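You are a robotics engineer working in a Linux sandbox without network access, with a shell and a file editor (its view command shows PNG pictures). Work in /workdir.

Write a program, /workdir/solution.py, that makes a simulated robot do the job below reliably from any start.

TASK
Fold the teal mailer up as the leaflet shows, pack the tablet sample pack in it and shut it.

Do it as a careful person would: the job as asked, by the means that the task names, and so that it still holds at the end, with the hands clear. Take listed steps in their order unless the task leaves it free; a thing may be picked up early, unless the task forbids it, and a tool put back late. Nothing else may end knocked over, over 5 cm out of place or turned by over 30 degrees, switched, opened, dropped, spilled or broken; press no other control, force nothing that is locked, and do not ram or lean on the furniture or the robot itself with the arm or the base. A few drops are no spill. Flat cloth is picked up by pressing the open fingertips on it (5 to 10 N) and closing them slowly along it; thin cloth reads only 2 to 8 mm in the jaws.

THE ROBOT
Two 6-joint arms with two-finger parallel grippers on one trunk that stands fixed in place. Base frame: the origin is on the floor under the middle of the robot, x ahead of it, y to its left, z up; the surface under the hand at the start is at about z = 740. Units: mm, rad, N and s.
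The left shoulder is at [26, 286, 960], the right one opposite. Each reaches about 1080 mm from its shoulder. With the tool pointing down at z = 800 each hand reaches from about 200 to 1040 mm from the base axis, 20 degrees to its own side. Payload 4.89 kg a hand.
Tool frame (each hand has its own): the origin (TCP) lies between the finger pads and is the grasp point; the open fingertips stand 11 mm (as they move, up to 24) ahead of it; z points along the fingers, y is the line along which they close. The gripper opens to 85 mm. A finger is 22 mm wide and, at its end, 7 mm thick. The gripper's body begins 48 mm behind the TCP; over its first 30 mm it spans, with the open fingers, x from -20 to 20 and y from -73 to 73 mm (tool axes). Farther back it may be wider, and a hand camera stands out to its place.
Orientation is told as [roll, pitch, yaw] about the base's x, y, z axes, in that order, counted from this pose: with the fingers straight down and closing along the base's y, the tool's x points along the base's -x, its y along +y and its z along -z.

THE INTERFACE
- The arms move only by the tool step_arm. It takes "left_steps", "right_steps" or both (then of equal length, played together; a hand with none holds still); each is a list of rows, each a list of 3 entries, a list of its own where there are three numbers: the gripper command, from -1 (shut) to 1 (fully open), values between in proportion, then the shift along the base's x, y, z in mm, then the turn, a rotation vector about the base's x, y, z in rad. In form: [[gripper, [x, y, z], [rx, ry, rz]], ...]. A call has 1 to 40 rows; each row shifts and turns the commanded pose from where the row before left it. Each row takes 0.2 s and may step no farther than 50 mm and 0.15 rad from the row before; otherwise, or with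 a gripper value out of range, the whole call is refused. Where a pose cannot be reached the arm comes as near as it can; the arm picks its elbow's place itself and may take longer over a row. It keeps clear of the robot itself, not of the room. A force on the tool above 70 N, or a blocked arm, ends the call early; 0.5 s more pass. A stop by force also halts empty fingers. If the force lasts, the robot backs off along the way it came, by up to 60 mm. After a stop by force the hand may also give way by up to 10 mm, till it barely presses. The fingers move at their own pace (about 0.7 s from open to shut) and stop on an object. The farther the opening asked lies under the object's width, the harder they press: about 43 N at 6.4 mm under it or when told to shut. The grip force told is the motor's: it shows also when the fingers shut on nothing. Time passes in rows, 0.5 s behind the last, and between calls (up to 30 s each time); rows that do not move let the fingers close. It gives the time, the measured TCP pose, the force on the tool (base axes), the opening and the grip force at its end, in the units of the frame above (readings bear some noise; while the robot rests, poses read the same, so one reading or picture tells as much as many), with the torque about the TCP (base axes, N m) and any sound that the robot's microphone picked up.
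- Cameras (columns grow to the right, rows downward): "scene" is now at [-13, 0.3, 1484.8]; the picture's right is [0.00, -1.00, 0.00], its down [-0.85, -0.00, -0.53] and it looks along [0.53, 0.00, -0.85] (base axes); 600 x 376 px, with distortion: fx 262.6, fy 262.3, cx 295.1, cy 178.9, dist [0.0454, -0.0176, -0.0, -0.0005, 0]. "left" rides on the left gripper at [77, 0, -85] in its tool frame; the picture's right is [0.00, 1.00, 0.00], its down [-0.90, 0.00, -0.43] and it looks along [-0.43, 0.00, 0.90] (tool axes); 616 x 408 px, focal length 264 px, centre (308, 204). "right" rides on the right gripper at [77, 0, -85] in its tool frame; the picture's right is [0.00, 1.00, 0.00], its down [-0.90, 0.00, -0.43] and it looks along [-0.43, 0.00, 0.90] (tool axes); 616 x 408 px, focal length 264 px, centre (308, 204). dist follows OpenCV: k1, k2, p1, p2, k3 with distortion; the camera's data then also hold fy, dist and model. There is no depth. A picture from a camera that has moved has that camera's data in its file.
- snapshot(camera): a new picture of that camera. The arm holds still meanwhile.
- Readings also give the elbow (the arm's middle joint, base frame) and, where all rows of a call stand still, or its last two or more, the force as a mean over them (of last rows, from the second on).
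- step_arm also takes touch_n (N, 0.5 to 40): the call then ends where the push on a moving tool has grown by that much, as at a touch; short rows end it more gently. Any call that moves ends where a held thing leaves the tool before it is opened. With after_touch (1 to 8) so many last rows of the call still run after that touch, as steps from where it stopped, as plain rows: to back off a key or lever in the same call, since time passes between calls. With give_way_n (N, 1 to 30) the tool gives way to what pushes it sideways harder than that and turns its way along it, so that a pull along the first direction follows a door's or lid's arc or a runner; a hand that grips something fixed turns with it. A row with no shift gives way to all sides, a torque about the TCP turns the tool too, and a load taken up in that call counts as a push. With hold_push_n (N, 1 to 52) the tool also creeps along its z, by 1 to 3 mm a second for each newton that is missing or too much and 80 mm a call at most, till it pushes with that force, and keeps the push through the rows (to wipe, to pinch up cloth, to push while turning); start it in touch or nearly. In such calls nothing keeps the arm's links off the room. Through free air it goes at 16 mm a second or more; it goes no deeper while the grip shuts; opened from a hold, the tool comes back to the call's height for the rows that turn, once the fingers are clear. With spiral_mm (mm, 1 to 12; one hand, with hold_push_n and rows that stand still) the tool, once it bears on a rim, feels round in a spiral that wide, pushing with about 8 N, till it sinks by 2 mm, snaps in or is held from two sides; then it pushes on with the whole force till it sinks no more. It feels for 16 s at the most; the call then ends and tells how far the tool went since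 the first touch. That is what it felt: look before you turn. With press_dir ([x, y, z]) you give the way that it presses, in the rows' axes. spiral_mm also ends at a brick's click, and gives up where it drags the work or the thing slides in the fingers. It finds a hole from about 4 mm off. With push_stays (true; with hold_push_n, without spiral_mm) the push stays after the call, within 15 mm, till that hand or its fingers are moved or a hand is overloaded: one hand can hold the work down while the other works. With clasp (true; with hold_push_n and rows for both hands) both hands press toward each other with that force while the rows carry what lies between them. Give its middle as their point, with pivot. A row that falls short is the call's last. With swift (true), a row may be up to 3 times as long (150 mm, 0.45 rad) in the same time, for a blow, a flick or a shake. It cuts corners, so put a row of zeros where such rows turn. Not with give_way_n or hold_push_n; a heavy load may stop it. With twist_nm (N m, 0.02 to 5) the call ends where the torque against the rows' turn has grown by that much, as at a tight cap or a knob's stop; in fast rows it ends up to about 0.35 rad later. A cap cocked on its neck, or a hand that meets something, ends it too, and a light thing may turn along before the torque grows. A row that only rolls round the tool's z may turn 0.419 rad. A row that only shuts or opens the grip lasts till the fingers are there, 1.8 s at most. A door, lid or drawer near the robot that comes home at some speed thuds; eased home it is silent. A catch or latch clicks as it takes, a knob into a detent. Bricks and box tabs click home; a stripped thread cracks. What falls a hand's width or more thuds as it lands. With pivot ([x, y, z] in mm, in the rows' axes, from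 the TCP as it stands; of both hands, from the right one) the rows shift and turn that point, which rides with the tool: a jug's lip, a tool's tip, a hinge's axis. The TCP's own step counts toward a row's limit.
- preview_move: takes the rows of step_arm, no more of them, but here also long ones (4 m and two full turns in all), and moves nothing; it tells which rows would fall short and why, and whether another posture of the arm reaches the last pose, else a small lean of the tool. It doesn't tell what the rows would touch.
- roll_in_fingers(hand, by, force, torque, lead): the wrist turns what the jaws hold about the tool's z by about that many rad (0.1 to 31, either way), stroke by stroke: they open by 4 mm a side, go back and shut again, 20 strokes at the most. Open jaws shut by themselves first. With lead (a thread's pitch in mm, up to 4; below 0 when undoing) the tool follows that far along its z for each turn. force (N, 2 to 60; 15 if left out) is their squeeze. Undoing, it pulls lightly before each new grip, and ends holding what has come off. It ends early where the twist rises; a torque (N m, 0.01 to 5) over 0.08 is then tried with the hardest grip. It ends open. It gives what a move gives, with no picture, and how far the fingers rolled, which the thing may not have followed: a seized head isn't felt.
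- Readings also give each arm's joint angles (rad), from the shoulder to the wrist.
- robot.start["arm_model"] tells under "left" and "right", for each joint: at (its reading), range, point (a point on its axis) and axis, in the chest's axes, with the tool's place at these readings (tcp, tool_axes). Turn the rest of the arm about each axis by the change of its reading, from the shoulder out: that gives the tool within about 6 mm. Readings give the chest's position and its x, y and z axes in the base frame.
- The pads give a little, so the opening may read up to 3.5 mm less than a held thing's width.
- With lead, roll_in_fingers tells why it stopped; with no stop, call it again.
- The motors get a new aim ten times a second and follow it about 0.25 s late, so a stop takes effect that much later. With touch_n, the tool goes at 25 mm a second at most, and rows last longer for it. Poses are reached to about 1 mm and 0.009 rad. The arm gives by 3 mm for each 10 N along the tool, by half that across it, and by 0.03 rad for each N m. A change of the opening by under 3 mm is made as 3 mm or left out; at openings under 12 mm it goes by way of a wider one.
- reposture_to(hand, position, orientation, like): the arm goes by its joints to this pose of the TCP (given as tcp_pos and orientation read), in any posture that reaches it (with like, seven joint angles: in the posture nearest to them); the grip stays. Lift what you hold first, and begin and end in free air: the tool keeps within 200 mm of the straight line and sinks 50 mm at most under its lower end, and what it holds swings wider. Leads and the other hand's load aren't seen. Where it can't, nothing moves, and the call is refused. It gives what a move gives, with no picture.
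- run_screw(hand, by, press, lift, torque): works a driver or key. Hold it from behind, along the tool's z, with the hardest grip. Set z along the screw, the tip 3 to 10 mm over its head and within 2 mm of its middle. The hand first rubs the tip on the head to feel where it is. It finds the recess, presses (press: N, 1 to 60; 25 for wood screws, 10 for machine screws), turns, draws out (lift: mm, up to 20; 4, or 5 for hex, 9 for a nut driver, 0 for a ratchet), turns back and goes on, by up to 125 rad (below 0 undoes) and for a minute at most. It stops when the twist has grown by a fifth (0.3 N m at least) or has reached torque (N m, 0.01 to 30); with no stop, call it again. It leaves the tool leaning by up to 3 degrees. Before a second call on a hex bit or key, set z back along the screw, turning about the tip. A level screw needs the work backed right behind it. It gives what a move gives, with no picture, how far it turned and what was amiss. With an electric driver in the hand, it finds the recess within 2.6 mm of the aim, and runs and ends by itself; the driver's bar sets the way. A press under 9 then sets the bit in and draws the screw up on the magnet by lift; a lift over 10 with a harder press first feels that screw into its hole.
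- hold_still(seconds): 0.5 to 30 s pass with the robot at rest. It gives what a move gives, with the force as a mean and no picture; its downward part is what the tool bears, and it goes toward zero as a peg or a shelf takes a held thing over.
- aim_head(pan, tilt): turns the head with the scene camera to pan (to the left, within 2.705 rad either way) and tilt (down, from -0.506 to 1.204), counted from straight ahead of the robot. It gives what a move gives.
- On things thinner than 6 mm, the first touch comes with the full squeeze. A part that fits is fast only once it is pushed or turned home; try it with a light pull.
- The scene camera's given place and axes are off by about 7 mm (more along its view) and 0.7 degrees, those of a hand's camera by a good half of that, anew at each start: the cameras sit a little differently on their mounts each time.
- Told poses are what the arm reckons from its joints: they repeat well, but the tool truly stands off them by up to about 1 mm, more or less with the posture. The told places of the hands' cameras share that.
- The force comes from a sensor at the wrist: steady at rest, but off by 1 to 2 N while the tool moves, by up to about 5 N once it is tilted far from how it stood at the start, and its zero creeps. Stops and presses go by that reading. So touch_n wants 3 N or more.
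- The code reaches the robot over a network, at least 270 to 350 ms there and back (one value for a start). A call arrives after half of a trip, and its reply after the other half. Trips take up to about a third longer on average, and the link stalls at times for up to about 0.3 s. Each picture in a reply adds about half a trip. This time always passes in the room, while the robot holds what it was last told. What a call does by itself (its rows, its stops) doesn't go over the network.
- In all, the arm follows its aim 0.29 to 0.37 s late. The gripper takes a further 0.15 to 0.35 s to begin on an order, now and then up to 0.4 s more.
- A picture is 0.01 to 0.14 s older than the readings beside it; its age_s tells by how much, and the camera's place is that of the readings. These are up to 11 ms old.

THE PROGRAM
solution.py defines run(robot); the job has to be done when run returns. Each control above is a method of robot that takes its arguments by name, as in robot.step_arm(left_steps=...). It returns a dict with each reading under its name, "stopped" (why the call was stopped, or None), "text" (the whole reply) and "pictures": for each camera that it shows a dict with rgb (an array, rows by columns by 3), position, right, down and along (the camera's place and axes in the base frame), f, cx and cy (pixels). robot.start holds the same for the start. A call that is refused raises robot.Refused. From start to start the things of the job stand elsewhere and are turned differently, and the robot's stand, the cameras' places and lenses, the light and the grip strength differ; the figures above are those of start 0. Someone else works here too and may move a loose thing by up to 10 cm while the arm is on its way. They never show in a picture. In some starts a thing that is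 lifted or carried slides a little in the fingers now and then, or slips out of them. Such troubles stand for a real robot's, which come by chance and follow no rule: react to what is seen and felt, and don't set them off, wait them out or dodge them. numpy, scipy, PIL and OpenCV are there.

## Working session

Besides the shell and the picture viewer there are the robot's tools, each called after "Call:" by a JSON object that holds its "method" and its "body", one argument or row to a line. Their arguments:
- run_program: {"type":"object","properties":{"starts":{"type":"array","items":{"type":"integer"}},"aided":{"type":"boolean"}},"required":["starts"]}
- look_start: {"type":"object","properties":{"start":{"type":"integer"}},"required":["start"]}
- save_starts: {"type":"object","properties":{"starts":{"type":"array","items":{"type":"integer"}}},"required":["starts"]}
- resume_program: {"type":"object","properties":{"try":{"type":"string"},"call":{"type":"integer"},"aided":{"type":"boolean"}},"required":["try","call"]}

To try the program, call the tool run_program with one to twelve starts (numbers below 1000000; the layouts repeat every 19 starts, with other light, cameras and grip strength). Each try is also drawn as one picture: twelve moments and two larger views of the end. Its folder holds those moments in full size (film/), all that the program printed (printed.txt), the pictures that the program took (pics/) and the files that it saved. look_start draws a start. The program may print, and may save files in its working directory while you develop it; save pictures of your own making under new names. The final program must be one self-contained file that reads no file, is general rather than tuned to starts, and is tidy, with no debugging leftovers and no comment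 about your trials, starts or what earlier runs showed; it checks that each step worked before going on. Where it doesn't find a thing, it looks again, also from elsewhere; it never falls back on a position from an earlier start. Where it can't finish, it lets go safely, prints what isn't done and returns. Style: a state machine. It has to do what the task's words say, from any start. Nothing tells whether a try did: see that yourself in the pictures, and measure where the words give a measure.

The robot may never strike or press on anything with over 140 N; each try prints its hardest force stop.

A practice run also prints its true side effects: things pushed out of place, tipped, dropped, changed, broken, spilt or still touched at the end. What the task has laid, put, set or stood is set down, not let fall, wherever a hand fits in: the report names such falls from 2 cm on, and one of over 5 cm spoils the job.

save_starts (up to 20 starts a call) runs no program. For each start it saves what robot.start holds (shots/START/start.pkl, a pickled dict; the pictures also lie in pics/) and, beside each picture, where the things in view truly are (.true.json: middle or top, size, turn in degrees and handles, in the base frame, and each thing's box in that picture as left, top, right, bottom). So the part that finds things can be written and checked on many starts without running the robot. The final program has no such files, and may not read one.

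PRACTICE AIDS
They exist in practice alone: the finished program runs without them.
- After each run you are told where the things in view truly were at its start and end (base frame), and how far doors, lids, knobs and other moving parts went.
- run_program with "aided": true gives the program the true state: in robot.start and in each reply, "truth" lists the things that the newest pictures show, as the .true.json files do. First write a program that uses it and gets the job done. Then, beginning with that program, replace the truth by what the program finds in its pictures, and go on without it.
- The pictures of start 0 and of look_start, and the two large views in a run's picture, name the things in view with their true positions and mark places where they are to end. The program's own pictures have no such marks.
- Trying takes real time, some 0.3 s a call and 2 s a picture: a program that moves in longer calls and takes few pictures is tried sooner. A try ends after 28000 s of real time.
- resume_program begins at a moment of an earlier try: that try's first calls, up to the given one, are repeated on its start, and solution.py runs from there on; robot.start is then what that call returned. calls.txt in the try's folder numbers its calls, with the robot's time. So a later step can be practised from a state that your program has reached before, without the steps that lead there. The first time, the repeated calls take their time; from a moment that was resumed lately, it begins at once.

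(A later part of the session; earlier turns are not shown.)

Call:
{"method": "run_program", "body": {
  "starts": [0,2,4,7,9,11],
  "aided": true
}}

```text
start 0: the program ran to its end; ended at 59 s after 26 calls; force stops 0; side effects: none; picture: runs/016_start0/film.png
truly, at the start (base frame, mm): teal mailer middle [462.0, -131.0, 741.0], turned -58.0 degrees; tablet sample pack middle [451.0, 106.0, 754.0], turned -131.0 degrees; teal mailer inside top [465.0, -129.0, 743.0], turned -58.0 degrees; teal mailer left lid wing middle [549.0, 45.0, 741.0], turned to 0.0 degrees (shut 90.0, open 0.0); teal mailer tuck flap middle [669.0, 0.0, 741.0], turned to -0.0 degrees (shut 90.0, open 0.0); teal mailer right inner wall middle [559.0, -285.0, 741.0], turned to 0.0 degrees (shut 90.0, open 0.0); teal mailer right wall top middle [543.0, -260.0, 741.0], turned to 0.0 degrees (shut 90.0, open 0.0); teal mailer lid middle [602.0, -42.0, 741.0], turned to -0.0 degrees (shut 90.0, open 0.0); yellow plug middle [470.0, -544.0, 747.0], turned 0.0 degrees; teal mailer right front ear middle [453.0, -272.0, 741.0], turned to -0.0 degrees (shut 90.0, open 0.0); teal mailer right outer wall middle [526.0, -234.0, 741.0], turned to -0.0 degrees (shut 90.0, open 0.0); teal mailer left back ear middle [470.0, 10.0, 741.0], turned to 0.0 degrees (shut 90.0, open 0.0); teal mailer right back ear middle [593.0, -184.0, 741.0], turned to 0.0 degrees (shut 90.0, open 0.0); green plug middle [390.0, -544.0, 747.0], turned 0.0 degrees; red plug middle [430.0, -588.0, 747.0], turned 0.0 degrees; teal mailer back wall middle [533.0, -86.0, 741.0], turned to -0.0 degrees (shut 90.0, open 0.0)
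truly, at the end (base frame, mm): teal mailer middle [464.0, -130.0, 742.0], turned -58.0 degrees; tablet sample pack middle [451.0, 106.0, 754.0], turned -131.0 degrees; teal mailer inside top [468.0, -128.0, 743.0], turned -58.0 degrees; teal mailer right front ear middle [456.0, -271.0, 748.0], turned to 0.0 degrees (shut 90.0, open 0.0); teal mailer right inner wall middle [560.0, -284.0, 750.0], turned to 16.9 degrees (shut 90.0, open 0.0); teal mailer right wall top middle [545.0, -259.0, 742.0], turned to -0.1 degrees (shut 90.0, open 0.0); teal mailer left lid wing middle [552.0, 45.0, 745.0], turned to -0.0 degrees (shut 90.0, open 0.0); teal mailer right outer wall middle [528.0, -233.0, 742.0], turned to 0.4 degrees (shut 90.0, open 0.0); teal mailer left back ear middle [474.0, 11.0, 742.0], turned to 0.0 degrees (shut 90.0, open 0.0); teal mailer left inner wall middle [368.0, 24.0, 742.0], turned to -0.0 degrees (shut 90.0, open 0.0); teal mailer left wall top middle [384.0, -2.0, 742.0], turned to -0.0 degrees (shut 90.0, open 0.0); teal mailer front wall middle [394.0, -174.0, 748.0], turned to 14.4 degrees (shut 90.0, open 0.0); teal mailer left outer wall middle [400.0, -28.0, 742.0], turned to 0.2 degrees (shut 90.0, open 0.0); teal mailer right back ear middle [595.0, -184.0, 742.0], turned to 0.1 degrees (shut 90.0, open 0.0); yellow plug middle [470.0, -544.0, 747.0], turned 0.0 degrees; teal mailer lid middle [605.0, -42.0, 745.0], turned to 3.6 degrees (shut 90.0, open 0.0)
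truly, parts that move: teal mailer left lid wing turns from 90 (shut) to 0 (open) degrees: 0 at the start, 0 to 0 on the way, -0 at the end; teal mailer tuck flap turns from 90 (shut) to 0 (open) degrees: -0 at the start, -0 to 9.7 on the way, 0.7 at the end; teal mailer right inner wall turns from 90 (shut) to 0 (open) degrees: 0 at the start, 0 to 41.5 on the way, 16.9 at the end; teal mailer right wall top turns from 90 (shut) to 0 (open) degrees: 0 at the start, -0.1 to 13.5 on the way, -0.1 at the end; teal mailer lid turns from 90 (shut) to 0 (open) degrees: -0 at the start, -0 to 21.9 on the way, 3.6 at the end; teal mailer right front ear turns from 90 (shut) to 0 (open) degrees: -0 at the start, -0 to -0 on the way, 0 at the end; teal mailer right outer wall turns from 90 (shut) to 0 (open) degrees: -0 at the start, -0.1 to 0.4 on the way, 0.4 at the end; teal mailer left back ear turns from 90 (shut) to 0 (open) degrees: 0 at the start, 0 to 0 on the way, 0 at the end

start 2: the program ran to its end; ended at 59 s after 26 calls; force stops 0; side effects: none; picture: runs/016_start2/film.png
truly, at the start (base frame, mm): teal mailer middle [414.0, -125.0, 741.0], turned -172.0 degrees; tablet sample pack middle [405.0, 59.0, 754.0], turned -151.0 degrees; teal mailer inside top [415.0, -129.0, 743.0], turned -172.0 degrees; teal mailer left lid wing middle [539.0, -276.0, 741.0], turned to 0.0 degrees (shut 90.0, open 0.0); teal mailer tuck flap middle [449.0, -367.0, 741.0], turned to -0.0 degrees (shut 90.0, open 0.0); teal mailer left back ear middle [540.0, -190.0, 741.0], turned to 0.0 degrees (shut 90.0, open 0.0); teal mailer lid middle [438.0, -290.0, 741.0], turned to -0.0 degrees (shut 90.0, open 0.0); teal mailer back wall middle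 [426.0, -208.0, 741.0], turned to -0.0 degrees (shut 90.0, open 0.0); teal mailer left wall top middle [565.0, -103.0, 741.0], turned to 0.0 degrees (shut 90.0, open 0.0); teal mailer left inner wall middle [595.0, -99.0, 741.0], turned to 0.0 degrees (shut 90.0, open 0.0); teal mailer left outer wall middle [534.0, -108.0, 741.0], turned to -0.0 degrees (shut 90.0, open 0.0); mailer leaflet middle [807.0, -116.0, 873.0], turned -88.0 degrees; teal mailer left front ear middle [516.0, -27.0, 741.0], turned to -0.0 degrees (shut 90.0, open 0.0); teal mailer right lid wing middle [337.0, -305.0, 741.0], turned to 0.0 degrees (shut 90.0, open 0.0); yellow plug middle [420.0, -544.0, 747.0], turned 0.0 degrees; teal mailer front wall middle [402.0, -42.0, 741.0], turned to 0.0 degrees (shut 90.0, open 0.0)
truly, at the end (base frame, mm): teal mailer middle [415.0, -126.0, 742.0], turned -172.0 degrees; tablet sample pack middle [405.0, 59.0, 754.0], turned -151.0 degrees; teal mailer inside top [416.0, -130.0, 743.0], turned -172.0 degrees; teal mailer tuck flap middle [451.0, -368.0, 752.0], turned to 0.7 degrees (shut 90.0, open 0.0); teal mailer lid middle [440.0, -290.0, 746.0], turned to 4.5 degrees (shut 90.0, open 0.0); teal mailer left lid wing middle [541.0, -276.0, 746.0], turned to -0.0 degrees (shut 90.0, open 0.0); teal mailer back wall middle [428.0, -209.0, 742.0], turned to 0.0 degrees (shut 90.0, open 0.0); teal mailer right lid wing middle [339.0, -306.0, 746.0], turned to -0.0 degrees (shut 90.0, open 0.0); teal mailer left back ear middle [541.0, -191.0, 742.0], turned to 0.0 degrees (shut 90.0, open 0.0); teal mailer left front ear middle [517.0, -28.0, 749.0], turned to 0.0 degrees (shut 90.0, open 0.0); teal mailer front wall middle [403.0, -44.0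, 749.0], turned to 16.4 degrees (shut 90.0, open 0.0); teal mailer right back ear middle [314.0, -224.0, 742.0], turned to 0.0 degrees (shut 90.0, open 0.0); yellow plug middle [420.0, -544.0, 747.0], turned 0.0 degrees; teal mailer left outer wall middle [535.0, -108.0, 742.0], turned to 0.4 degrees (shut 90.0, open 0.0); teal mailer left wall top middle [565.0, -103.0, 742.0], turned to -0.3 degrees (shut 90.0, open 0.0); green plug middle [340.0, -544.0, 747.0], turned 0.0 degrees
truly, parts that move: teal mailer left lid wing turns from 90 (shut) to 0 (open) degrees: 0 at the start, 0 to 0 on the way, -0 at the end; teal mailer tuck flap turns from 90 (shut) to 0 (open) degrees: -0 at the start, -0 to 12.8 on the way, 0.7 at the end; teal mailer left back ear turns from 90 (shut) to 0 (open) degrees: 0 at the start, 0 to 0 on the way, 0 at the end; teal mailer lid turns from 90 (shut) to 0 (open) degrees: -0 at the start, -0 to 24.4 on the way, 4.5 at the end; teal mailer back wall turns from 90 (shut) to 0 (open) degrees: -0 at the start, -0 to 1.7 on the way, 0 at the end; teal mailer left wall top turns from 90 (shut) to 0 (open) degrees: 0 at the start, -0.3 to 13.6 on the way, -0.3 at the end; teal mailer left inner wall turns from 90 (shut) to 0 (open) degrees: 0 at the start, 0 to 41.8 on the way, 17 at the end; teal mailer left outer wall turns from 90 (shut) to 0 (open) degrees: -0 at the start, -0.1 to 0.5 on the way, 0.4 at the end

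start 4: the program ran to its end; ended at 63 s after 26 calls; force stops 0; side effects: none; picture: runs/016_start4/film.png
truly, at the start (base frame, mm): teal mailer middle [410.0, -225.0, 741.0], turned 20.0 degrees; tablet sample pack middle [315.0, 179.0, 754.0], turned -128.0 degrees; teal mailer inside top [409.0, -221.0, 743.0], turned 20.0 degrees; yellow plug middle [370.0, -494.0, 747.0], turned 0.0 degrees; teal mailer front wall middle [439.0, -304.0, 741.0], turned to 0.0 degrees (shut 90.0, open 0.0); red plug middle [330.0, -538.0, 747.0], turned 0.0 degrees; teal mailer left front ear middle [331.0, -342.0, 741.0], turned to -0.0 degrees (shut 90.0, open 0.0); green plug middle [290.0, -494.0, 747.0], turned 0.0 degrees; teal mailer right front ear middle [547.0, -264.0, 741.0], turned to -0.0 degrees (shut 90.0, open 0.0); mailer leaflet middle [759.0, -104.0, 873.0], turned -84.0 degrees; teal mailer right lid wing middle [449.0, -33.0, 741.0], turned to 0.0 degrees (shut 90.0, open 0.0); teal mailer right back ear middle [490.0, -108.0, 741.0], turned to 0.0 degrees (shut 90.0, open 0.0); teal mailer left outer wall middle [297.0, -267.0, 741.0], turned to -0.0 degrees (shut 90.0, open 0.0); teal mailer right outer wall middle [524.0, -184.0, 741.0], turned to -0.0 degrees (shut 90.0, open 0.0); teal mailer left wall top middle [268.0, -277.0, 741.0], turned to 0.0 degrees (shut 90.0, open 0.0); teal mailer right inner wall middle [582.0, -163.0, 741.0], turned to 0.0 degrees (shut 90.0, open 0.0)
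truly, at the end (base frame, mm): teal mailer middle [411.0, -225.0, 742.0], turned 20.0 degrees; tablet sample pack middle [315.0, 179.0, 754.0], turned -128.0 degrees; teal mailer inside top [410.0, -221.0, 743.0], turned 20.0 degrees; teal mailer front wall middle [440.0, -302.0, 749.0], turned to 16.7 degrees (shut 90.0, open 0.0); teal mailer right front ear middle [547.0, -262.0, 749.0], turned to 0.0 degrees (shut 90.0, open 0.0); teal mailer left front ear middle [332.0, -341.0, 749.0], turned to 0.0 degrees (shut 90.0, open 0.0); teal mailer right outer wall middle [525.0, -183.0, 742.0], turned to 0.3 degrees (shut 90.0, open 0.0); teal mailer right lid wing middle [449.0, -33.0, 744.0], turned to -0.0 degrees (shut 90.0, open 0.0); teal mailer right wall top middle [554.0, -173.0, 742.0], turned to -0.4 degrees (shut 90.0, open 0.0); teal mailer left outer wall middle [297.0, -267.0, 742.0], turned to 0.1 degrees (shut 90.0, open 0.0); teal mailer tuck flap middle [326.0, 5.0, 749.0], turned to 0.6 degrees (shut 90.0, open 0.0); yellow plug middle [370.0, -494.0, 747.0], turned 0.0 degrees; teal mailer right inner wall middle [581.0, -162.0, 749.0], turned to 15.5 degrees (shut 90.0, open 0.0); teal mailer back wall middle [382.0, -146.0, 742.0], turned to 0.1 degrees (shut 90.0, open 0.0); teal mailer left wall top middle [268.0, -277.0, 742.0], turned to -0.0 degrees (shut 90.0, open 0.0); teal mailer right back ear middle [490.0, -108.0, 742.0], turned to 0.1 degrees (shut 90.0, open 0.0)
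truly, parts that move: teal mailer front wall turns from 90 (shut) to 0 (open) degrees: 0 at the start, 0 to 42.2 on the way, 16.7 at the end; teal mailer left front ear turns from 90 (shut) to 0 (open) degrees: -0 at the start, -0 to -0 on the way, 0 at the end; teal mailer right front ear turns from 90 (shut) to 0 (open) degrees: -0 at the start, -0 to -0 on the way, 0 at the end; teal mailer right lid wing turns from 90 (shut) to 0 (open) degrees: 0 at the start, 0 to 0 on the way, -0 at the end; teal mailer right back ear turns from 90 (shut) to 0 (open) degrees: 0 at the start, 0 to 0.1 on the way, 0.1 at the end; teal mailer left outer wall turns from 90 (shut) to 0 (open) degrees: -0 at the start, -0 to 0.1 on the way, 0.1 at the end; teal mailer right outer wall turns from 90 (shut) to 0 (open) degrees: -0 at the start, -0.1 to 0.4 on the way, 0.3 at the end; teal mailer left wall top turns from 90 (shut) to 0 (open) degrees: 0 at the start, 0 to 0 on the way, -0 at the end

start 7: the program ran to its end; ended at 59 s after 26 calls; force stops 0; side effects: none; picture: runs/016_start7/film.png
truly, at the start (base frame, mm): teal mailer middle [457.0, -170.0, 741.0], turned -108.0 degrees; tablet sample pack middle [594.0, 111.0, 754.0], turned 74.0 degrees; teal mailer inside top [461.0, -171.0, 743.0], turned -108.0 degrees; teal mailer right lid wing middle [587.0, -318.0, 741.0], turned to 0.0 degrees (shut 90.0, open 0.0); teal mailer tuck flap middle [691.0, -244.0, 741.0], turned to -0.0 degrees (shut 90.0, open 0.0); yellow plug middle [520.0, -494.0, 747.0], turned 0.0 degrees; teal mailer lid middle [616.0, -220.0, 741.0], turned to -0.0 degrees (shut 90.0, open 0.0); teal mailer right back ear middle [502.0, -304.0, 741.0], turned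 to 0.0 degrees (shut 90.0, open 0.0); red plug middle [480.0, -538.0, 747.0], turned 0.0 degrees; green plug middle [440.0, -494.0, 747.0], turned 0.0 degrees; teal mailer back wall middle [538.0, -195.0, 741.0], turned to -0.0 degrees (shut 90.0, open 0.0); teal mailer left lid wing middle [648.0, -123.0, 741.0], turned to 0.0 degrees (shut 90.0, open 0.0); teal mailer right wall top middle [412.0, -315.0, 741.0], turned to 0.0 degrees (shut 90.0, open 0.0); teal mailer right inner wall middle [403.0, -344.0, 741.0], turned to 0.0 degrees (shut 90.0, open 0.0); teal mailer right outer wall middle [421.0, -285.0, 741.0], turned to -0.0 degrees (shut 90.0, open 0.0); teal mailer left inner wall middle [512.0, 4.0, 741.0], turned to 0.0 degrees (shut 90.0, open 0.0)
truly, at the end (base frame, mm): teal mailer middle [459.0, -171.0, 741.0], turned -107.0 degrees; tablet sample pack middle [594.0, 111.0, 754.0], turned 74.0 degrees; teal mailer inside top [463.0, -173.0, 743.0], turned -107.0 degrees; teal mailer right back ear middle [504.0, -306.0, 742.0], turned to 0.1 degrees (shut 90.0, open 0.0); teal mailer right wall top middle [414.0, -316.0, 742.0], turned to -0.0 degrees (shut 90.0, open 0.0); teal mailer right outer wall middle [423.0, -287.0, 742.0], turned to 0.2 degrees (shut 90.0, open 0.0); teal mailer right inner wall middle [405.0, -345.0, 742.0], turned to -0.0 degrees (shut 90.0, open 0.0); teal mailer right lid wing middle [589.0, -319.0, 746.0], turned to -0.0 degrees (shut 90.0, open 0.0); teal mailer left inner wall middle [513.0, 1.0, 751.0], turned to 18.9 degrees (shut 90.0, open 0.0); teal mailer right front ear middle [347.0, -257.0, 748.0], turned to 0.0 degrees (shut 90.0, open 0.0); teal mailer back wall middle [540.0, -197.0, 742.0], turned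 to 0.0 degrees (shut 90.0, open 0.0); green plug middle [440.0, -494.0, 747.0], turned 0.0 degrees; teal mailer left wall top middle [505.0, -26.0, 742.0], turned to 0.1 degrees (shut 90.0, open 0.0); yellow plug middle [520.0, -494.0, 747.0], turned 0.0 degrees; teal mailer left front ear middle [416.0, -38.0, 748.0], turned to 0.0 degrees (shut 90.0, open 0.0); teal mailer lid middle [618.0, -221.0, 745.0], turned to 4.1 degrees (shut 90.0, open 0.0)
truly, parts that move: teal mailer right lid wing turns from 90 (shut) to 0 (open) degrees: 0 at the start, 0 to 0 on the way, -0 at the end; teal mailer tuck flap turns from 90 (shut) to 0 (open) degrees: -0 at the start, -0 to 10.1 on the way, 0.7 at the end; teal mailer lid turns from 90 (shut) to 0 (open) degrees: -0 at the start, -0 to 23 on the way, 4.1 at the end; teal mailer right back ear turns from 90 (shut) to 0 (open) degrees: 0 at the start, 0 to 0.1 on the way, 0.1 at the end; teal mailer back wall turns from 90 (shut) to 0 (open) degrees: -0 at the start, -0 to 2.6 on the way, 0 at the end; teal mailer left lid wing turns from 90 (shut) to 0 (open) degrees: 0 at the start, 0 to 0 on the way, -0 at the end; teal mailer right wall top turns from 90 (shut) to 0 (open) degrees: 0 at the start, 0 to 0 on the way, -0 at the end; teal mailer right inner wall turns from 90 (shut) to 0 (open) degrees: 0 at the start, 0 to 0 on the way, -0 at the end

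start 9: the program ran to its end; ended at 61 s after 26 calls; force stops 0; side effects: none; picture: runs/016_start9/film.png
truly, at the start (base frame, mm): teal mailer middle [416.0, -155.0, 741.0], turned -73.0 degrees; tablet sample pack middle [496.0, 113.0, 754.0], turned 18.0 degrees; teal mailer inside top [420.0, -154.0, 743.0], turned -73.0 degrees; teal mailer right inner wall middle [468.0, -329.0, 741.0], turned to 0.0 degrees (shut 90.0, open 0.0); teal mailer right wall top middle [459.0, -300.0, 741.0], turned to 0.0 degrees (shut 90.0, open 0.0); teal mailer right back ear middle [528.0, -241.0, 741.0], turned to 0.0 degrees (shut 90.0, open 0.0); teal mailer right outer wall middle [451.0, -271.0, 741.0], turned to -0.0 degrees (shut 90.0, open 0.0); yellow plug middle [420.0, -444.0, 747.0], turned 0.0 degrees; teal mailer right lid wing middle [606.0, -204.0, 741.0], turned to 0.0 degrees (shut 90.0, open 0.0); teal mailer right front ear middle [370.0, -288.0, 741.0], turned to -0.0 degrees (shut 90.0, open 0.0); red plug middle [380.0, -488.0, 747.0], turned 0.0 degrees; green plug middle [340.0, -444.0, 747.0], turned 0.0 degrees; teal mailer left lid wing middle [547.0, -9.0, 741.0], turned to 0.0 degrees (shut 90.0, open 0.0); teal mailer back wall middle [496.0, -131.0, 741.0], turned to -0.0 degrees (shut 90.0, open 0.0); teal mailer left back ear middle [462.0, -21.0, 741.0], turned to 0.0 degrees (shut 90.0, open 0.0); teal mailer lid middle [575.0, -107.0, 741.0], turned to -0.0 degrees (shut 90.0, open 0.0)
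truly, at the end (base frame, mm): teal mailer middle [419.0, -153.0, 742.0], turned -73.0 degrees; tablet sample pack middle [496.0, 113.0, 754.0], turned 18.0 degrees; teal mailer inside top [423.0, -152.0, 743.0], turned -73.0 degrees; teal mailer right inner wall middle [471.0, -326.0, 751.0], turned to 18.9 degrees (shut 90.0, open 0.0); teal mailer right wall top middle [463.0, -298.0, 742.0], turned to 0.1 degrees (shut 90.0, open 0.0); teal mailer right outer wall middle [454.0, -269.0, 742.0], turned to 0.4 degrees (shut 90.0, open 0.0); teal mailer right front ear middle [374.0, -286.0, 748.0], turned to 0.0 degrees (shut 90.0, open 0.0); teal mailer right back ear middle [532.0, -239.0, 742.0], turned to 0.2 degrees (shut 90.0, open 0.0); yellow plug middle [420.0, -444.0, 747.0], turned 0.0 degrees; teal mailer left inner wall middle [367.0, 22.0, 742.0], turned to -0.0 degrees (shut 90.0, open 0.0); teal mailer left back ear middle [466.0, -19.0, 742.0], turned to 0.0 degrees (shut 90.0, open 0.0); teal mailer left lid wing middle [550.0, -7.0, 747.0], turned to 0.0 degrees (shut 90.0, open 0.0); teal mailer left wall top middle [376.0, -7.0, 742.0], turned to -0.0 degrees (shut 90.0, open 0.0); green plug middle [340.0, -444.0, 747.0], turned 0.0 degrees; red plug middle [380.0, -488.0, 747.0], turned 0.0 degrees; teal mailer right lid wing middle [609.0, -203.0, 747.0], turned to 0.0 degrees (shut 90.0, open 0.0)
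truly, parts that move: teal mailer right inner wall turns from 90 (shut) to 0 (open) degrees: 0 at the start, 0 to 45.6 on the way, 18.9 at the end; teal mailer right wall top turns from 90 (shut) to 0 (open) degrees: 0 at the start, 0 to 11.9 on the way, 0.1 at the end; teal mailer right back ear turns from 90 (shut) to 0 (open) degrees: 0 at the start, 0 to 0.2 on the way, 0.2 at the end; teal mailer right outer wall turns from 90 (shut) to 0 (open) degrees: -0 at the start, -0.2 to 0.4 on the way, 0.4 at the end; teal mailer right lid wing turns from 90 (shut) to 0 (open) degrees: 0 at the start, 0 to 0 on the way, 0 at the end; teal mailer right front ear turns from 90 (shut) to 0 (open) degrees: -0 at the start, -0 to -0 on the way, 0 at the end; teal mailer left lid wing turns from 90 (shut) to 0 (open) degrees: 0 at the start, 0 to 0 on the way, 0 at the end; teal mailer back wall turns from 90 (shut) to 0 (open) degrees: -0 at the start, -0 to 0.4 on the way, 0 at the end

start 11: the program ran to its end; ended at 62 s after 26 calls; force stops 0; side effects: none; picture: runs/016_start11/film.png
truly, at the start (base frame, mm): teal mailer middle [472.0, -124.0, 741.0], turned -54.0 degrees; tablet sample pack middle [439.0, 252.0, 754.0], turned -119.0 degrees; teal mailer inside top [475.0, -122.0, 743.0], turned -54.0 degrees; teal mailer right inner wall middle [579.0, -272.0, 741.0], turned to 0.0 degrees (shut 90.0, open 0.0); teal mailer right wall top middle [561.0, -247.0, 741.0], turned to 0.0 degrees (shut 90.0, open 0.0); teal mailer right outer wall middle [543.0, -222.0, 741.0], turned to -0.0 degrees (shut 90.0, open 0.0); teal mailer right back ear middle [606.0, -169.0, 741.0], turned to 0.0 degrees (shut 90.0, open 0.0); teal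 mailer right front ear middle [472.0, -266.0, 741.0], turned to -0.0 degrees (shut 90.0, open 0.0); teal mailer right lid wing middle [667.0, -108.0, 741.0], turned to 0.0 degrees (shut 90.0, open 0.0); yellow plug middle [470.0, -394.0, 747.0], turned 0.0 degrees; teal mailer back wall middle [540.0, -75.0, 741.0], turned to -0.0 degrees (shut 90.0, open 0.0); red plug middle [430.0, -438.0, 747.0], turned 0.0 degrees; teal mailer lid middle [606.0, -27.0, 741.0], turned to -0.0 degrees (shut 90.0, open 0.0); teal mailer front wall middle [404.0, -174.0, 741.0], turned to 0.0 degrees (shut 90.0, open 0.0); green plug middle [390.0, -394.0, 747.0], turned 0.0 degrees; mailer leaflet middle [881.0, 71.0, 873.0], turned -91.0 degrees
truly, at the end (base frame, mm): teal mailer middle [475.0, -122.0, 742.0], turned -54.0 degrees; tablet sample pack middle [439.0, 252.0, 754.0], turned -119.0 degrees; teal mailer inside top [478.0, -120.0, 743.0], turned -54.0 degrees; yellow plug middle [470.0, -394.0, 747.0], turned 0.0 degrees; teal mailer right front ear middle [475.0, -263.0, 748.0], turned to 0.0 degrees (shut 90.0, open 0.0); green plug middle [390.0, -394.0, 747.0], turned 0.0 degrees; teal mailer left lid wing middle [551.0, 58.0, 746.0], turned to 0.0 degrees (shut 90.0, open 0.0); red plug middle [430.0, -438.0, 747.0], turned 0.0 degrees; teal mailer left back ear middle [475.0, 19.0, 742.0], turned to 0.1 degrees (shut 90.0, open 0.0); teal mailer right inner wall middle [580.0, -269.0, 751.0], turned to 18.9 degrees (shut 90.0, open 0.0); teal mailer right wall top middle [563.0, -246.0, 742.0], turned to 0.1 degrees (shut 90.0, open 0.0); teal mailer right outer wall middle [545.0, -221.0, 742.0], turned to 0.7 degrees (shut 90.0, open 0.0); teal mailer left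 inner wall middle [369.0, 26.0, 742.0], turned to -0.0 degrees (shut 90.0, open 0.0); teal mailer left wall top middle [386.0, 1.0, 742.0], turned to -0.0 degrees (shut 90.0, open 0.0); blue plug middle [350.0, -438.0, 747.0], turned 0.0 degrees; teal mailer front wall middle [407.0, -171.0, 748.0], turned to 13.7 degrees (shut 90.0, open 0.0)
truly, parts that move: teal mailer right inner wall turns from 90 (shut) to 0 (open) degrees: 0 at the start, 0 to 45.4 on the way, 18.9 at the end; teal mailer right wall top turns from 90 (shut) to 0 (open) degrees: 0 at the start, 0 to 12.3 on the way, 0.1 at the end; teal mailer right outer wall turns from 90 (shut) to 0 (open) degrees: -0 at the start, -0.1 to 0.9 on the way, 0.7 at the end; teal mailer right back ear turns from 90 (shut) to 0 (open) degrees: 0 at the start, 0 to 0.1 on the way, 0.1 at the end; teal mailer right front ear turns from 90 (shut) to 0 (open) degrees: -0 at the start, -0 to -0 on the way, 0 at the end; teal mailer right lid wing turns from 90 (shut) to 0 (open) degrees: 0 at the start, 0 to 0 on the way, -0 at the end; teal mailer back wall turns from 90 (shut) to 0 (open) degrees: -0 at the start, -0 to 1.9 on the way, 0 at the end; teal mailer lid turns from 90 (shut) to 0 (open) degrees: -0 at the start, -0 to 24.6 on the way, 5.1 at the end
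```

```bash
cd /workdir; for d in runs/016*; do echo $d; cut -c1-150 $d/log.txt; done
```

```text
runs/016_start0
variant 7 36 0
  7.7 side      l[-6, -1, 26] e11 w0 r[1, 0, 1] e1 w36 [0, 0, 1] 0 0 
 10.6 push      l[-7, -1, 26] e11 w0 r[11, -1, 1] e3 w37 [0, 0, 1] 0 0 
 12.2 up        l[-7, 0, 26] e11 w0 r[14, -2, 3] e5 w38 [0, 0, 1] 0 0 Riw=8 Rwt=7
 13.8 up        l[-7, 0, 26] e11 w0 r[13, 0, 5] e5 w38 [0, 0, 1] 0 0 Riw=16 Rwt=14
 15.5 up        l[-7, 0, 25] e11 w0 r[10, -2, 9] e5 w37 [0, 0, 1] 0 0 Riw=42 Rwt=9
 17.5 let go    l[-7, -1, 26] e11 w0 r[1, 0, 1] e0 w36 [0, 0, 1] 0 0 Riw=17
 21.3 rest      l[0, 0, 0] e1 w0 r[1, 0, 1] e1 w36 [0, 0, 2] 0 0 Riw=17
 26.0 lid       l[0, 0, 0] e0 w36 r[0, -5, 27] e10 w0 [0, 0, 1] 0 0 Riw=17
 29.0 push      l[1, 10, 2] e4 w37 r[0, -6, 27] e10 w0 [0, 0, 1] 0 0 Riw=17
 31.0 up        l[1, 14, 1] e5 w37 r[0, -6, 28] e10 w0 [0, 0, 1] 0 0 lid=6 Riw=17 tuck=4
 32.9 up        l[1, 13, 2] e5 w37 r[0, -6, 27] e10 w0 [0, 0, 1] 0 0 B=3 lid=11 Riw=17 tuck=8
 35.3 up        l[0, 12, 3] e5 w37 r[0, -6, 27] e10 w0 [0, 0, 1] 0 0 B=3 lid=22 Riw=17 tuck=10
 37.4 let go    l[0, -1, 0] e1 w36 r[0, -6, 27] e10 w0 [0, 0, 1] 0 0 lid=3 Riw=17
 41.4 rest      l[1, 0, 0] e1 w36 r[0, 0, 1] e1 w0 [0, 0, 2] 0 0 lid=3 Riw=17
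 45.2 front     l[-7, -4, 24] e10 w0 r[1, -1, 1] e1 w36 [0, 0, 1] 0 0 lid=3 Riw=17
 48.3 push      l[-5, -1, 23] e10 w0 r[2, -9, 2] e3 w37 [1, 1, 1] 0 0 lid=3 Riw=17
 49.9 up        l[-4, 2, 23] e11 w0 r[2, -12, -1] e4 w37 [1, 2, 2] 0 0 F=11 lid=4 Riw=17
 51.5 up        l[-4, 4, 22] e11 w0 r[2, -13, 0] e4 w37 [1, 3, 3] 0 1 F=20 lid=4 Riw=17
 53.0 up        l[-3, 4, 21] e11 w0 r[1, -13, 4] e4 w37 [1, 3, 1] 0 0 F=39 lid=4 Riw=17
 55.0 let go    l[-3, 4, 22] e11 w0 r[0, 0, 0] e1 w36 [1, 4, 1] 0 0 F=14 lid=4 Riw=17
 58.9 rest      l[1, -1, -1] e1 w0 r[0, 0, 1] e0 w36 [0, 2, 2] 0 0 F=14 lid=4 Riw=17
runs/016_start11
variant 4 55 2
  7.7 side      l[-7, -1, 25] e10 w0 r[0, 0, 1] e1 w55 [0, 0, 1] 0 0 
 10.9 push      l[-7, -1, 25] e10 w0 r[15, -1, 1] e6 w57 [0, 0, 1] 0 0 
 12.7 up        l[-8, -1, 25] e10 w0 r[18, -1, 3] e7 w58 [0, 0, 1] 0 0 Riw=9 Rwt=7
 14.3 up        l[-8, 0, 25] e10 w0 r[16, -2, 7] e7 w58 [0, 0, 1] 0 0 Riw=18 Rwt=12
 16.3 up        l[-7, 0, 25] e10 w0 r[11, -2, 11] e7 w57 [0, 0, 1] 0 0 Riw=45 Rwt=6
 18.3 let go    l[-7, 0, 25] e10 w0 r[0, 0, 0] e1 w55 [0, 0, 1] 0 0 Riw=19
 22.3 rest      l[0, 1, -1] e0 w0 r[0, 1, 0] e0 w55 [0, 0, 2] 0 0 Riw=19
 27.2 lid       l[0, 0, 0] e0 w55 r[-2, -5, 27] e11 w0 [0, 0, 1] 0 0 Riw=19
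 30.4 push      l[0, 14, 0] e5 w57 r[-2, -5, 28] e11 w0 [0, 0, 1] 0 0 Riw=19
 32.5 up        l[2, 15, 1] e6 w57 r[-2, -6, 28] e11 w0 [0, 0, 1] 0 0 lid=6 Riw=19 tuck=6
 34.6 up        l[0, 14, 2] e6 w57 r[-2, -5, 28] e11 w0 [0, 0, 1] 0 0 B=2 lid=12 Riw=19 tuck=9
 37.1 up        l[0, 11, 4] e5 w56 r[-2, -5, 28] e11 w0 [0, 0, 1] 0 0 lid=25 Riw=19 tuck=11
 39.4 let go    l[0, 0, 0] e1 w55 r[-2, -5, 28] e11 w0 [0, 0, 1] 0 0 lid=5 Riw=19
 43.3 rest      l[0, 0, -1] e0 w55 r[-1, 0, 0] e1 w0 [0, 0, 2] 0 0 lid=5 Riw=19
 47.2 front     l[-5, -1, 21] e9 w0 r[-1, 0, 0] e1 w55 [0, 0, 1] 0 0 lid=5 Riw=19
 50.4 push      l[-3, 2, 21] e9 w0 r[1, -12, 3] e5 w56 [1, 1, 1] 0 0 lid=5 Riw=19
 52.1 up        l[-2, 5, 21] e10 w0 r[1, -11, -2] e4 w56 [0, 4, 2] 0 0 F=9 lid=5 Riw=19
 53.7 up        l[-2, 6, 20] e10 w0 r[1, -12, 0] e4 w56 [1, 4, 2] 0 0 F=22 lid=5 Riw=19
 55.4 up        l[-1, 6, 20] e10 w0 r[-1, -13, 4] e4 w56 [1, 4, 1] 0 0 F=37 lid=5 Riw=19
 57.5 let go    l[-1, 6, 21] e10 w0 r[-1, 1, 1] e1 w55 [1, 4, 1] 0 0 F=14 lid=5 Riw=19
 61.6 rest      l[1, 1, -1] e1 w0 r[-2, 0, 0] e1 w55 [0, 4, 2] 0 0 F=14 lid=5 Riw=19
runs/016_start2
variant 2.5 85 0
  8.0 side      l[0, 0, 0] e1 w85 r[5, 3, 31] e10 w0 [0, 0, 1] 0 0 
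 10.9 push      l[-12, 0, 0] e4 w86 r[6, 3, 31] e10 w0 [0, 0, 1] 0 0 
 12.5 up        l[-16, 1, 4] e6 w86 r[6, 3, 31] e10 w0 [0, 0, 1] 0 0 Liw=10 Lwt=8
 14.0 up        l[-13, 0, 5] e6 w86 r[5, 3, 30] e10 w0 [0, 0, 1] 0 0 Liw=19 Lwt=14
 15.8 up        l[-9, -1, 6] e5 w86 r[6, 3, 31] e10 w0 [0, 0, 1] 0 0 Liw=42 Lwt=11
 17.8 let go    l[0, 0, 0] e1 w85 r[6, 2, 31] e10 w0 [0, 0, 1] 0 0 Liw=17
 21.8 rest      l[0, 0, -1] e1 w85 r[1, 0, 0] e0 w0 [0, 0, 2] 0 0 Liw=17
 26.6 lid       l[4, -4, 23] e10 w0 r[1, 0, 0] e1 w85 [0, 0, 1] 0 0 Liw=17
 29.6 push      l[3, -6, 23] e10 w0 r[1, 16, 1] e3 w86 [0, -1, 1] 0 0 Liw=17
 31.6 up        l[3, -6, 23] e10 w0 r[1, 17, 2] e4 w86 [0, -1, 1] 0 0 Liw=17 lid=7 tuck=7
 33.5 up        l[3, -6, 23] e10 w0 r[0, 14, 2] e4 w86 [0, -1, 1] 0 0 B=2 Liw=17 lid=13 tuck=9
 35.9 up        l[3, -6, 23] e10 w0 r[0, 11, 4] e3 w86 [0, -1, 1] 0 0 Liw=17 lid=24 tuck=13
 38.0 let go    l[3, -6, 23] e10 w0 r[1, 0, 0] e2 w85 [0, -1, 1] 0 0 Liw=17 lid=4
 42.0 rest      l[0, 1, -1] e1 w0 r[1, 0, 0] e1 w85 [0, -1, 2] 0 0 Liw=17 lid=4
 45.4 front     l[0, 0, 0] e1 w85 r[6, 1, 30] e9 w0 [0, 0, 1] 0 0 Liw=17 lid=4
 48.6 push      l[0, -14, 2] e4 w86 r[5, 3, 30] e9 w0 [-1, 0, 1] 0 0 Liw=17 lid=4
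 50.1 up        l[0, -16, -1] e5 w86 r[5, 7, 29] e9 w0 [-1, 2, 1] 0 0 F=12 Liw=17 lid=4
 51.7 up        l[-1, -16, 2] e5 w86 r[5, 7, 29] e9 w0 [-1, 2, 1] 0 0 F=27 Liw=17 lid=4
 53.3 up        l[-1, -14, 6] e5 w86 r[5, 7, 29] e9 w0 [-1, 2, 1] 0 0 F=41 Liw=17 lid=4
 55.3 let go    l[0, 1, 0] e1 w85 r[4, 7, 29] e9 w0 [-1, 2, 1] 0 0 F=16 Liw=17 lid=4
 59.0 rest      l[0, 1, 0] e1 w85 r[1, 2, -1] e1 w0 [-1, 2, 2] 0 0 F=16 Liw=17 lid=4
runs/016_start4
variant 4 55 0
  8.5 side      l[1, 1, -1] e1 w55 r[-3, 1, 31] e10 w0 [0, 0, 1] 0 0 
 11.4 push      l[7, 1, -1] e3 w57 r[-3, 1, 31] e10 w0 [0, 0, 1] 0 0 
 13.8 up        l[12, 1, 2] e5 w58 r[-3, 1, 31] e10 w0 [0, 0, 1] 0 0 Riw=8 Rwt=8
 15.3 up        l[11, 3, 4] e5 w58 r[-3, 1, 32] e10 w0 [0, 0, 1] 0 0 Riw=16 Rwt=14
 17.1 up        l[8, 1, 6] e5 w58 r[-3, 1, 31] e10 w0 [0, 0, 1] 0 0 Riw=39 Rwt=12
 19.1 let go    l[0, 1, 0] e1 w55 r[-4, 1, 32] e10 w0 [0, 0, 1] 0 0 Riw=16
 24.0 rest      l[0, 1, 0] e1 w55 r[0, 0, 0] e1 w0 [0, 0, 2] 0 0 Riw=16
 28.8 lid       l[1, 0, 0] e1 w55 r[-6, 1, 31] e11 w0 [0, 0, 1] 0 0 Riw=16
 31.7 push      l[1, 8, 4] e3 w57 r[-5, 1, 31] e11 w0 [0, 0, 1] 0 0 Riw=16
 33.7 up        l[0, 11, 0] e4 w58 r[-5, 0, 30] e11 w0 [1, 0, 1] 0 0 B=2 lid=5 Riw=16 tuck=2
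 36.3 up        l[0, 13, 2] e4 w58 r[-5, -1, 30] e11 w0 [1, -1, 1] 0 0 B=4 lid=10 Riw=16 tuck=6
 38.6 up        l[1, 12, 4] e3 w59 r[-5, -1, 30] e11 w0 [1, -1, 1] 0 0 B=4 lid=20 Riw=16 tuck=10
 40.8 let go    l[0, 1, 0] e1 w56 r[-5, -1, 30] e11 w0 [1, -1, 1] 0 0 lid=3 Riw=16
 44.5 rest      l[0, 0, 0] e1 w56 r[0, 0, 0] e1 w0 [1, -1, 2] 0 0 lid=3 Riw=16
 48.5 front     l[-1, 5, 22] e9 w0 r[-1, 0, 0] e1 w55 [0, 0, 1] 0 0 lid=3 Riw=16
 51.7 push      l[0, 5, 22] e9 w0 r[-1, -11, 0] e3 w58 [0, 0, 1] 0 0 lid=3 Riw=16
 53.9 up        l[0, 7, 22] e9 w0 r[-1, -14, -1] e4 w59 [0, 1, 2] 0 0 F=13 lid=3 Riw=16
 55.5 up        l[0, 6, 22] e9 w0 r[-1, -14, 1] e4 w58 [0, 1, 1] 0 0 F=28 lid=3 Riw=16
 57.1 up        l[0, 7, 23] e9 w0 r[0, -12, 4] e4 w58 [0, 1, 1] 0 0 F=42 lid=3 Riw=16
 59.0 let go    l[0, 6, 23] e9 w0 r[-1, 0, 0] e1 w56 [0, 1, 1] 0 0 F=17 lid=3 Riw=16
 63.1 rest      l[0, 0, 1] e1 w0 r[0, 1, -1] e1 w56 [0, 1, 2] 0 0 F=17 lid=3 Riw=16
runs/016_start7
variant 7 36 2
  6.5 side      l[0, 0, 0] e1 w36 r[2, -4, 29] e11 w0 [0, 0, 1] 0 0 
  9.7 push      l[-13, 0, 0] e4 w39 r[2, -4, 29] e11 w0 [0, 1, 1] 0 0 
 11.3 up        l[-16, -1, 3] e6 w40 r[4, -4, 29] e11 w0 [0, 1, 1] 0 0 Liw=8 Lwt=7
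 12.9 up        l[-16, -1, 7] e6 w40 r[4, -3, 29] e11 w0 [0, 1, 1] 0 0 Liw=16 Lwt=12
 14.8 up        l[-11, -2, 11] e6 w39 r[4, -3, 29] e11 w0 [0, 1, 1] 0 0 Liw=45 Lwt=6
 16.8 let go    l[1, 0, 0] e1 w36 r[4, -4, 29] e11 w0 [0, 1, 1] 0 0 Liw=19
 20.3 rest      l[0, 0, 0] e1 w36 r[-1, 1, 0] e1 w0 [0, 1, 2] 0 0 Liw=19
 25.1 lid       l[-4, -6, 20] e10 w0 r[0, 0, 0] e0 w36 [1, 0, 1] 0 0 Liw=19
 28.3 push      l[-4, -7, 20] e10 w0 r[1, 12, 0] e5 w38 [1, -1, 1] 0 0 Liw=19
 30.3 up        l[-4, -7, 20] e10 w0 r[-1, 15, 1] e6 w39 [1, -1, 1] 0 0 Liw=19 lid=7 tuck=5
 32.3 up        l[-4, -7, 20] e10 w0 r[0, 14, 3] e6 w38 [1, -1, 1] 0 0 B=2 Liw=19 lid=12 tuck=8
 34.6 up        l[-4, -7, 20] e10 w0 r[2, 11, 4] e6 w38 [1, -1, 1] 0 0 B=3 Liw=19 lid=23 tuck=10
 36.8 let go    l[-3, -6, 20] e10 w0 r[0, 0, 0] e1 w36 [1, -1, 1] 0 0 Liw=19 lid=4
 41.1 rest      l[0, 0, 0] e1 w0 r[0, 0, 0] e1 w36 [1, -1, 2] 0 0 Liw=19 lid=4
 44.3 front     l[0, 0, 0] e1 w36 r[1, -6, 26] e9 w0 [0, 0, 1] 0 0 Liw=19 lid=4
 47.5 push      l[0, -10, 2] e4 w38 r[1, -2, 27] e10 w0 [0, 1, 1] 1 0 Liw=19 lid=4
 49.1 up        l[-1, -13, -1] e5 w38 r[1, 2, 26] e10 w0 [-1, 3, 2] 1 0 F=11 Liw=19 lid=4
 50.6 up        l[-1, -12, 0] e5 w38 r[1, 4, 25] e11 w0 [0, 3, 2] 1 0 F=25 Liw=19 lid=4
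 52.2 up        l[-1, -13, 4] e5 w38 r[1, 4, 25] e11 w0 [0, 3, 1] 1 0 F=40 Liw=19 lid=4
 54.2 let go    l[1, 0, 0] e1 w36 r[1, 3, 26] e11 w0 [0, 3, 1] 1 0 F=15 Liw=19 lid=4
 58.3 rest      l[0, 0, 0] e1 w36 r[-1, 0, 0] e1 w0 [-1, 2, 1] 1 0 F=15 Liw=19 lid=4
runs/016_start9
variant 2.5 85 2
  7.6 side      l[-7, -2, 26] e11 w0 r[-1, 0, 1] e1 w85 [0, 0, 1] 0 0 
 10.9 push      l[-8, -2, 26] e11 w0 r[16, -1, 2] e5 w86 [-1, 0, 1] 0 0 
 12.5 up        l[-9, -1, 26] e11 w0 r[19, -1, 3] e7 w86 [-1, 0, 1] 0 0 Riw=8 Rwt=7
 14.1 up        l[-9, -1, 25] e11 w0 r[18, -1, 7] e7 w86 [-1, 0, 1] 0 0 Riw=18 Rwt=12
 15.8 up        l[-9, -1, 26] e11 w0 r[12, -1, 11] e6 w86 [-1, 0, 1] 0 0 Riw=46 Rwt=6
 17.8 let go    l[-9, -1, 25] e11 w0 r[0, 0, 1] e0 w85 [-1, 0, 1] 0 0 Riw=19
 21.9 rest      l[0, 1, 0] e1 w0 r[0, 0, 0] e0 w85 [-1, 0, 2] 0 0 Riw=19
 26.7 lid       l[0, -1, 1] e2 w85 r[0, -5, 29] e11 w0 [0, 0, 1] 0 0 Riw=19
 29.9 push      l[1, 19, 1] e7 w86 r[0, -6, 30] e11 w0 [0, 0, 1] 0 0 Riw=19
 32.0 up        l[-1, 19, 2] e8 w86 r[0, -6, 30] e11 w0 [0, 0, 1] 0 0 lid=6 Riw=19 tuck=10
 34.0 up        l[-1, 16, 3] e7 w86 r[0, -7, 30] e11 w0 [0, -1, 1] 0 0 lid=14 Riw=19 tuck=13
 36.4 up        l[-2, 13, 4] e6 w86 r[0, -7, 30] e11 w0 [0, -1, 1] 0 0 lid=26 Riw=19 tuck=13
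 38.7 let go    l[-1, 0, 0] e2 w85 r[0, -6, 29] e11 w0 [0, -1, 1] 0 0 lid=6 Riw=19
 42.6 rest      l[0, 1, 0] e2 w85 r[0, 0, 0] e1 w0 [0, -1, 2] 0 0 lid=6 Riw=19
 46.5 front     l[-7, -5, 24] e10 w0 r[0, 0, 0] e1 w85 [0, 0, 1] 0 0 lid=6 Riw=19
 49.7 push      l[-5, 0, 23] e10 w0 r[2, -11, 5] e4 w86 [0, 3, 1] 0 0 lid=6 Riw=19
 51.4 up        l[-4, 3, 22] e10 w0 r[1, -12, -2] e5 w86 [0, 4, 2] 0 0 F=11 lid=6 Riw=19
 53.0 up        l[-4, 5, 22] e10 w0 r[1, -15, 1] e4 w86 [1, 5, 1] 0 0 F=24 lid=6 Riw=19
 54.6 up        l[-4, 5, 22] e10 w0 r[0, -14, 5] e5 w86 [1, 5, 1] 0 0 F=38 lid=6 Riw=19
 56.6 let go    l[-4, 5, 22] e10 w0 r[0, 1, 0] e2 w85 [1, 5, 1] 0 0 F=14 lid=6 Riw=19
 60.8 rest      l[-1, -1, 0] e3 w0 r[-1, 0, -1] e2 w85 [0, 4, 2] 0 0 F=14 lid=6 Riw=19
```

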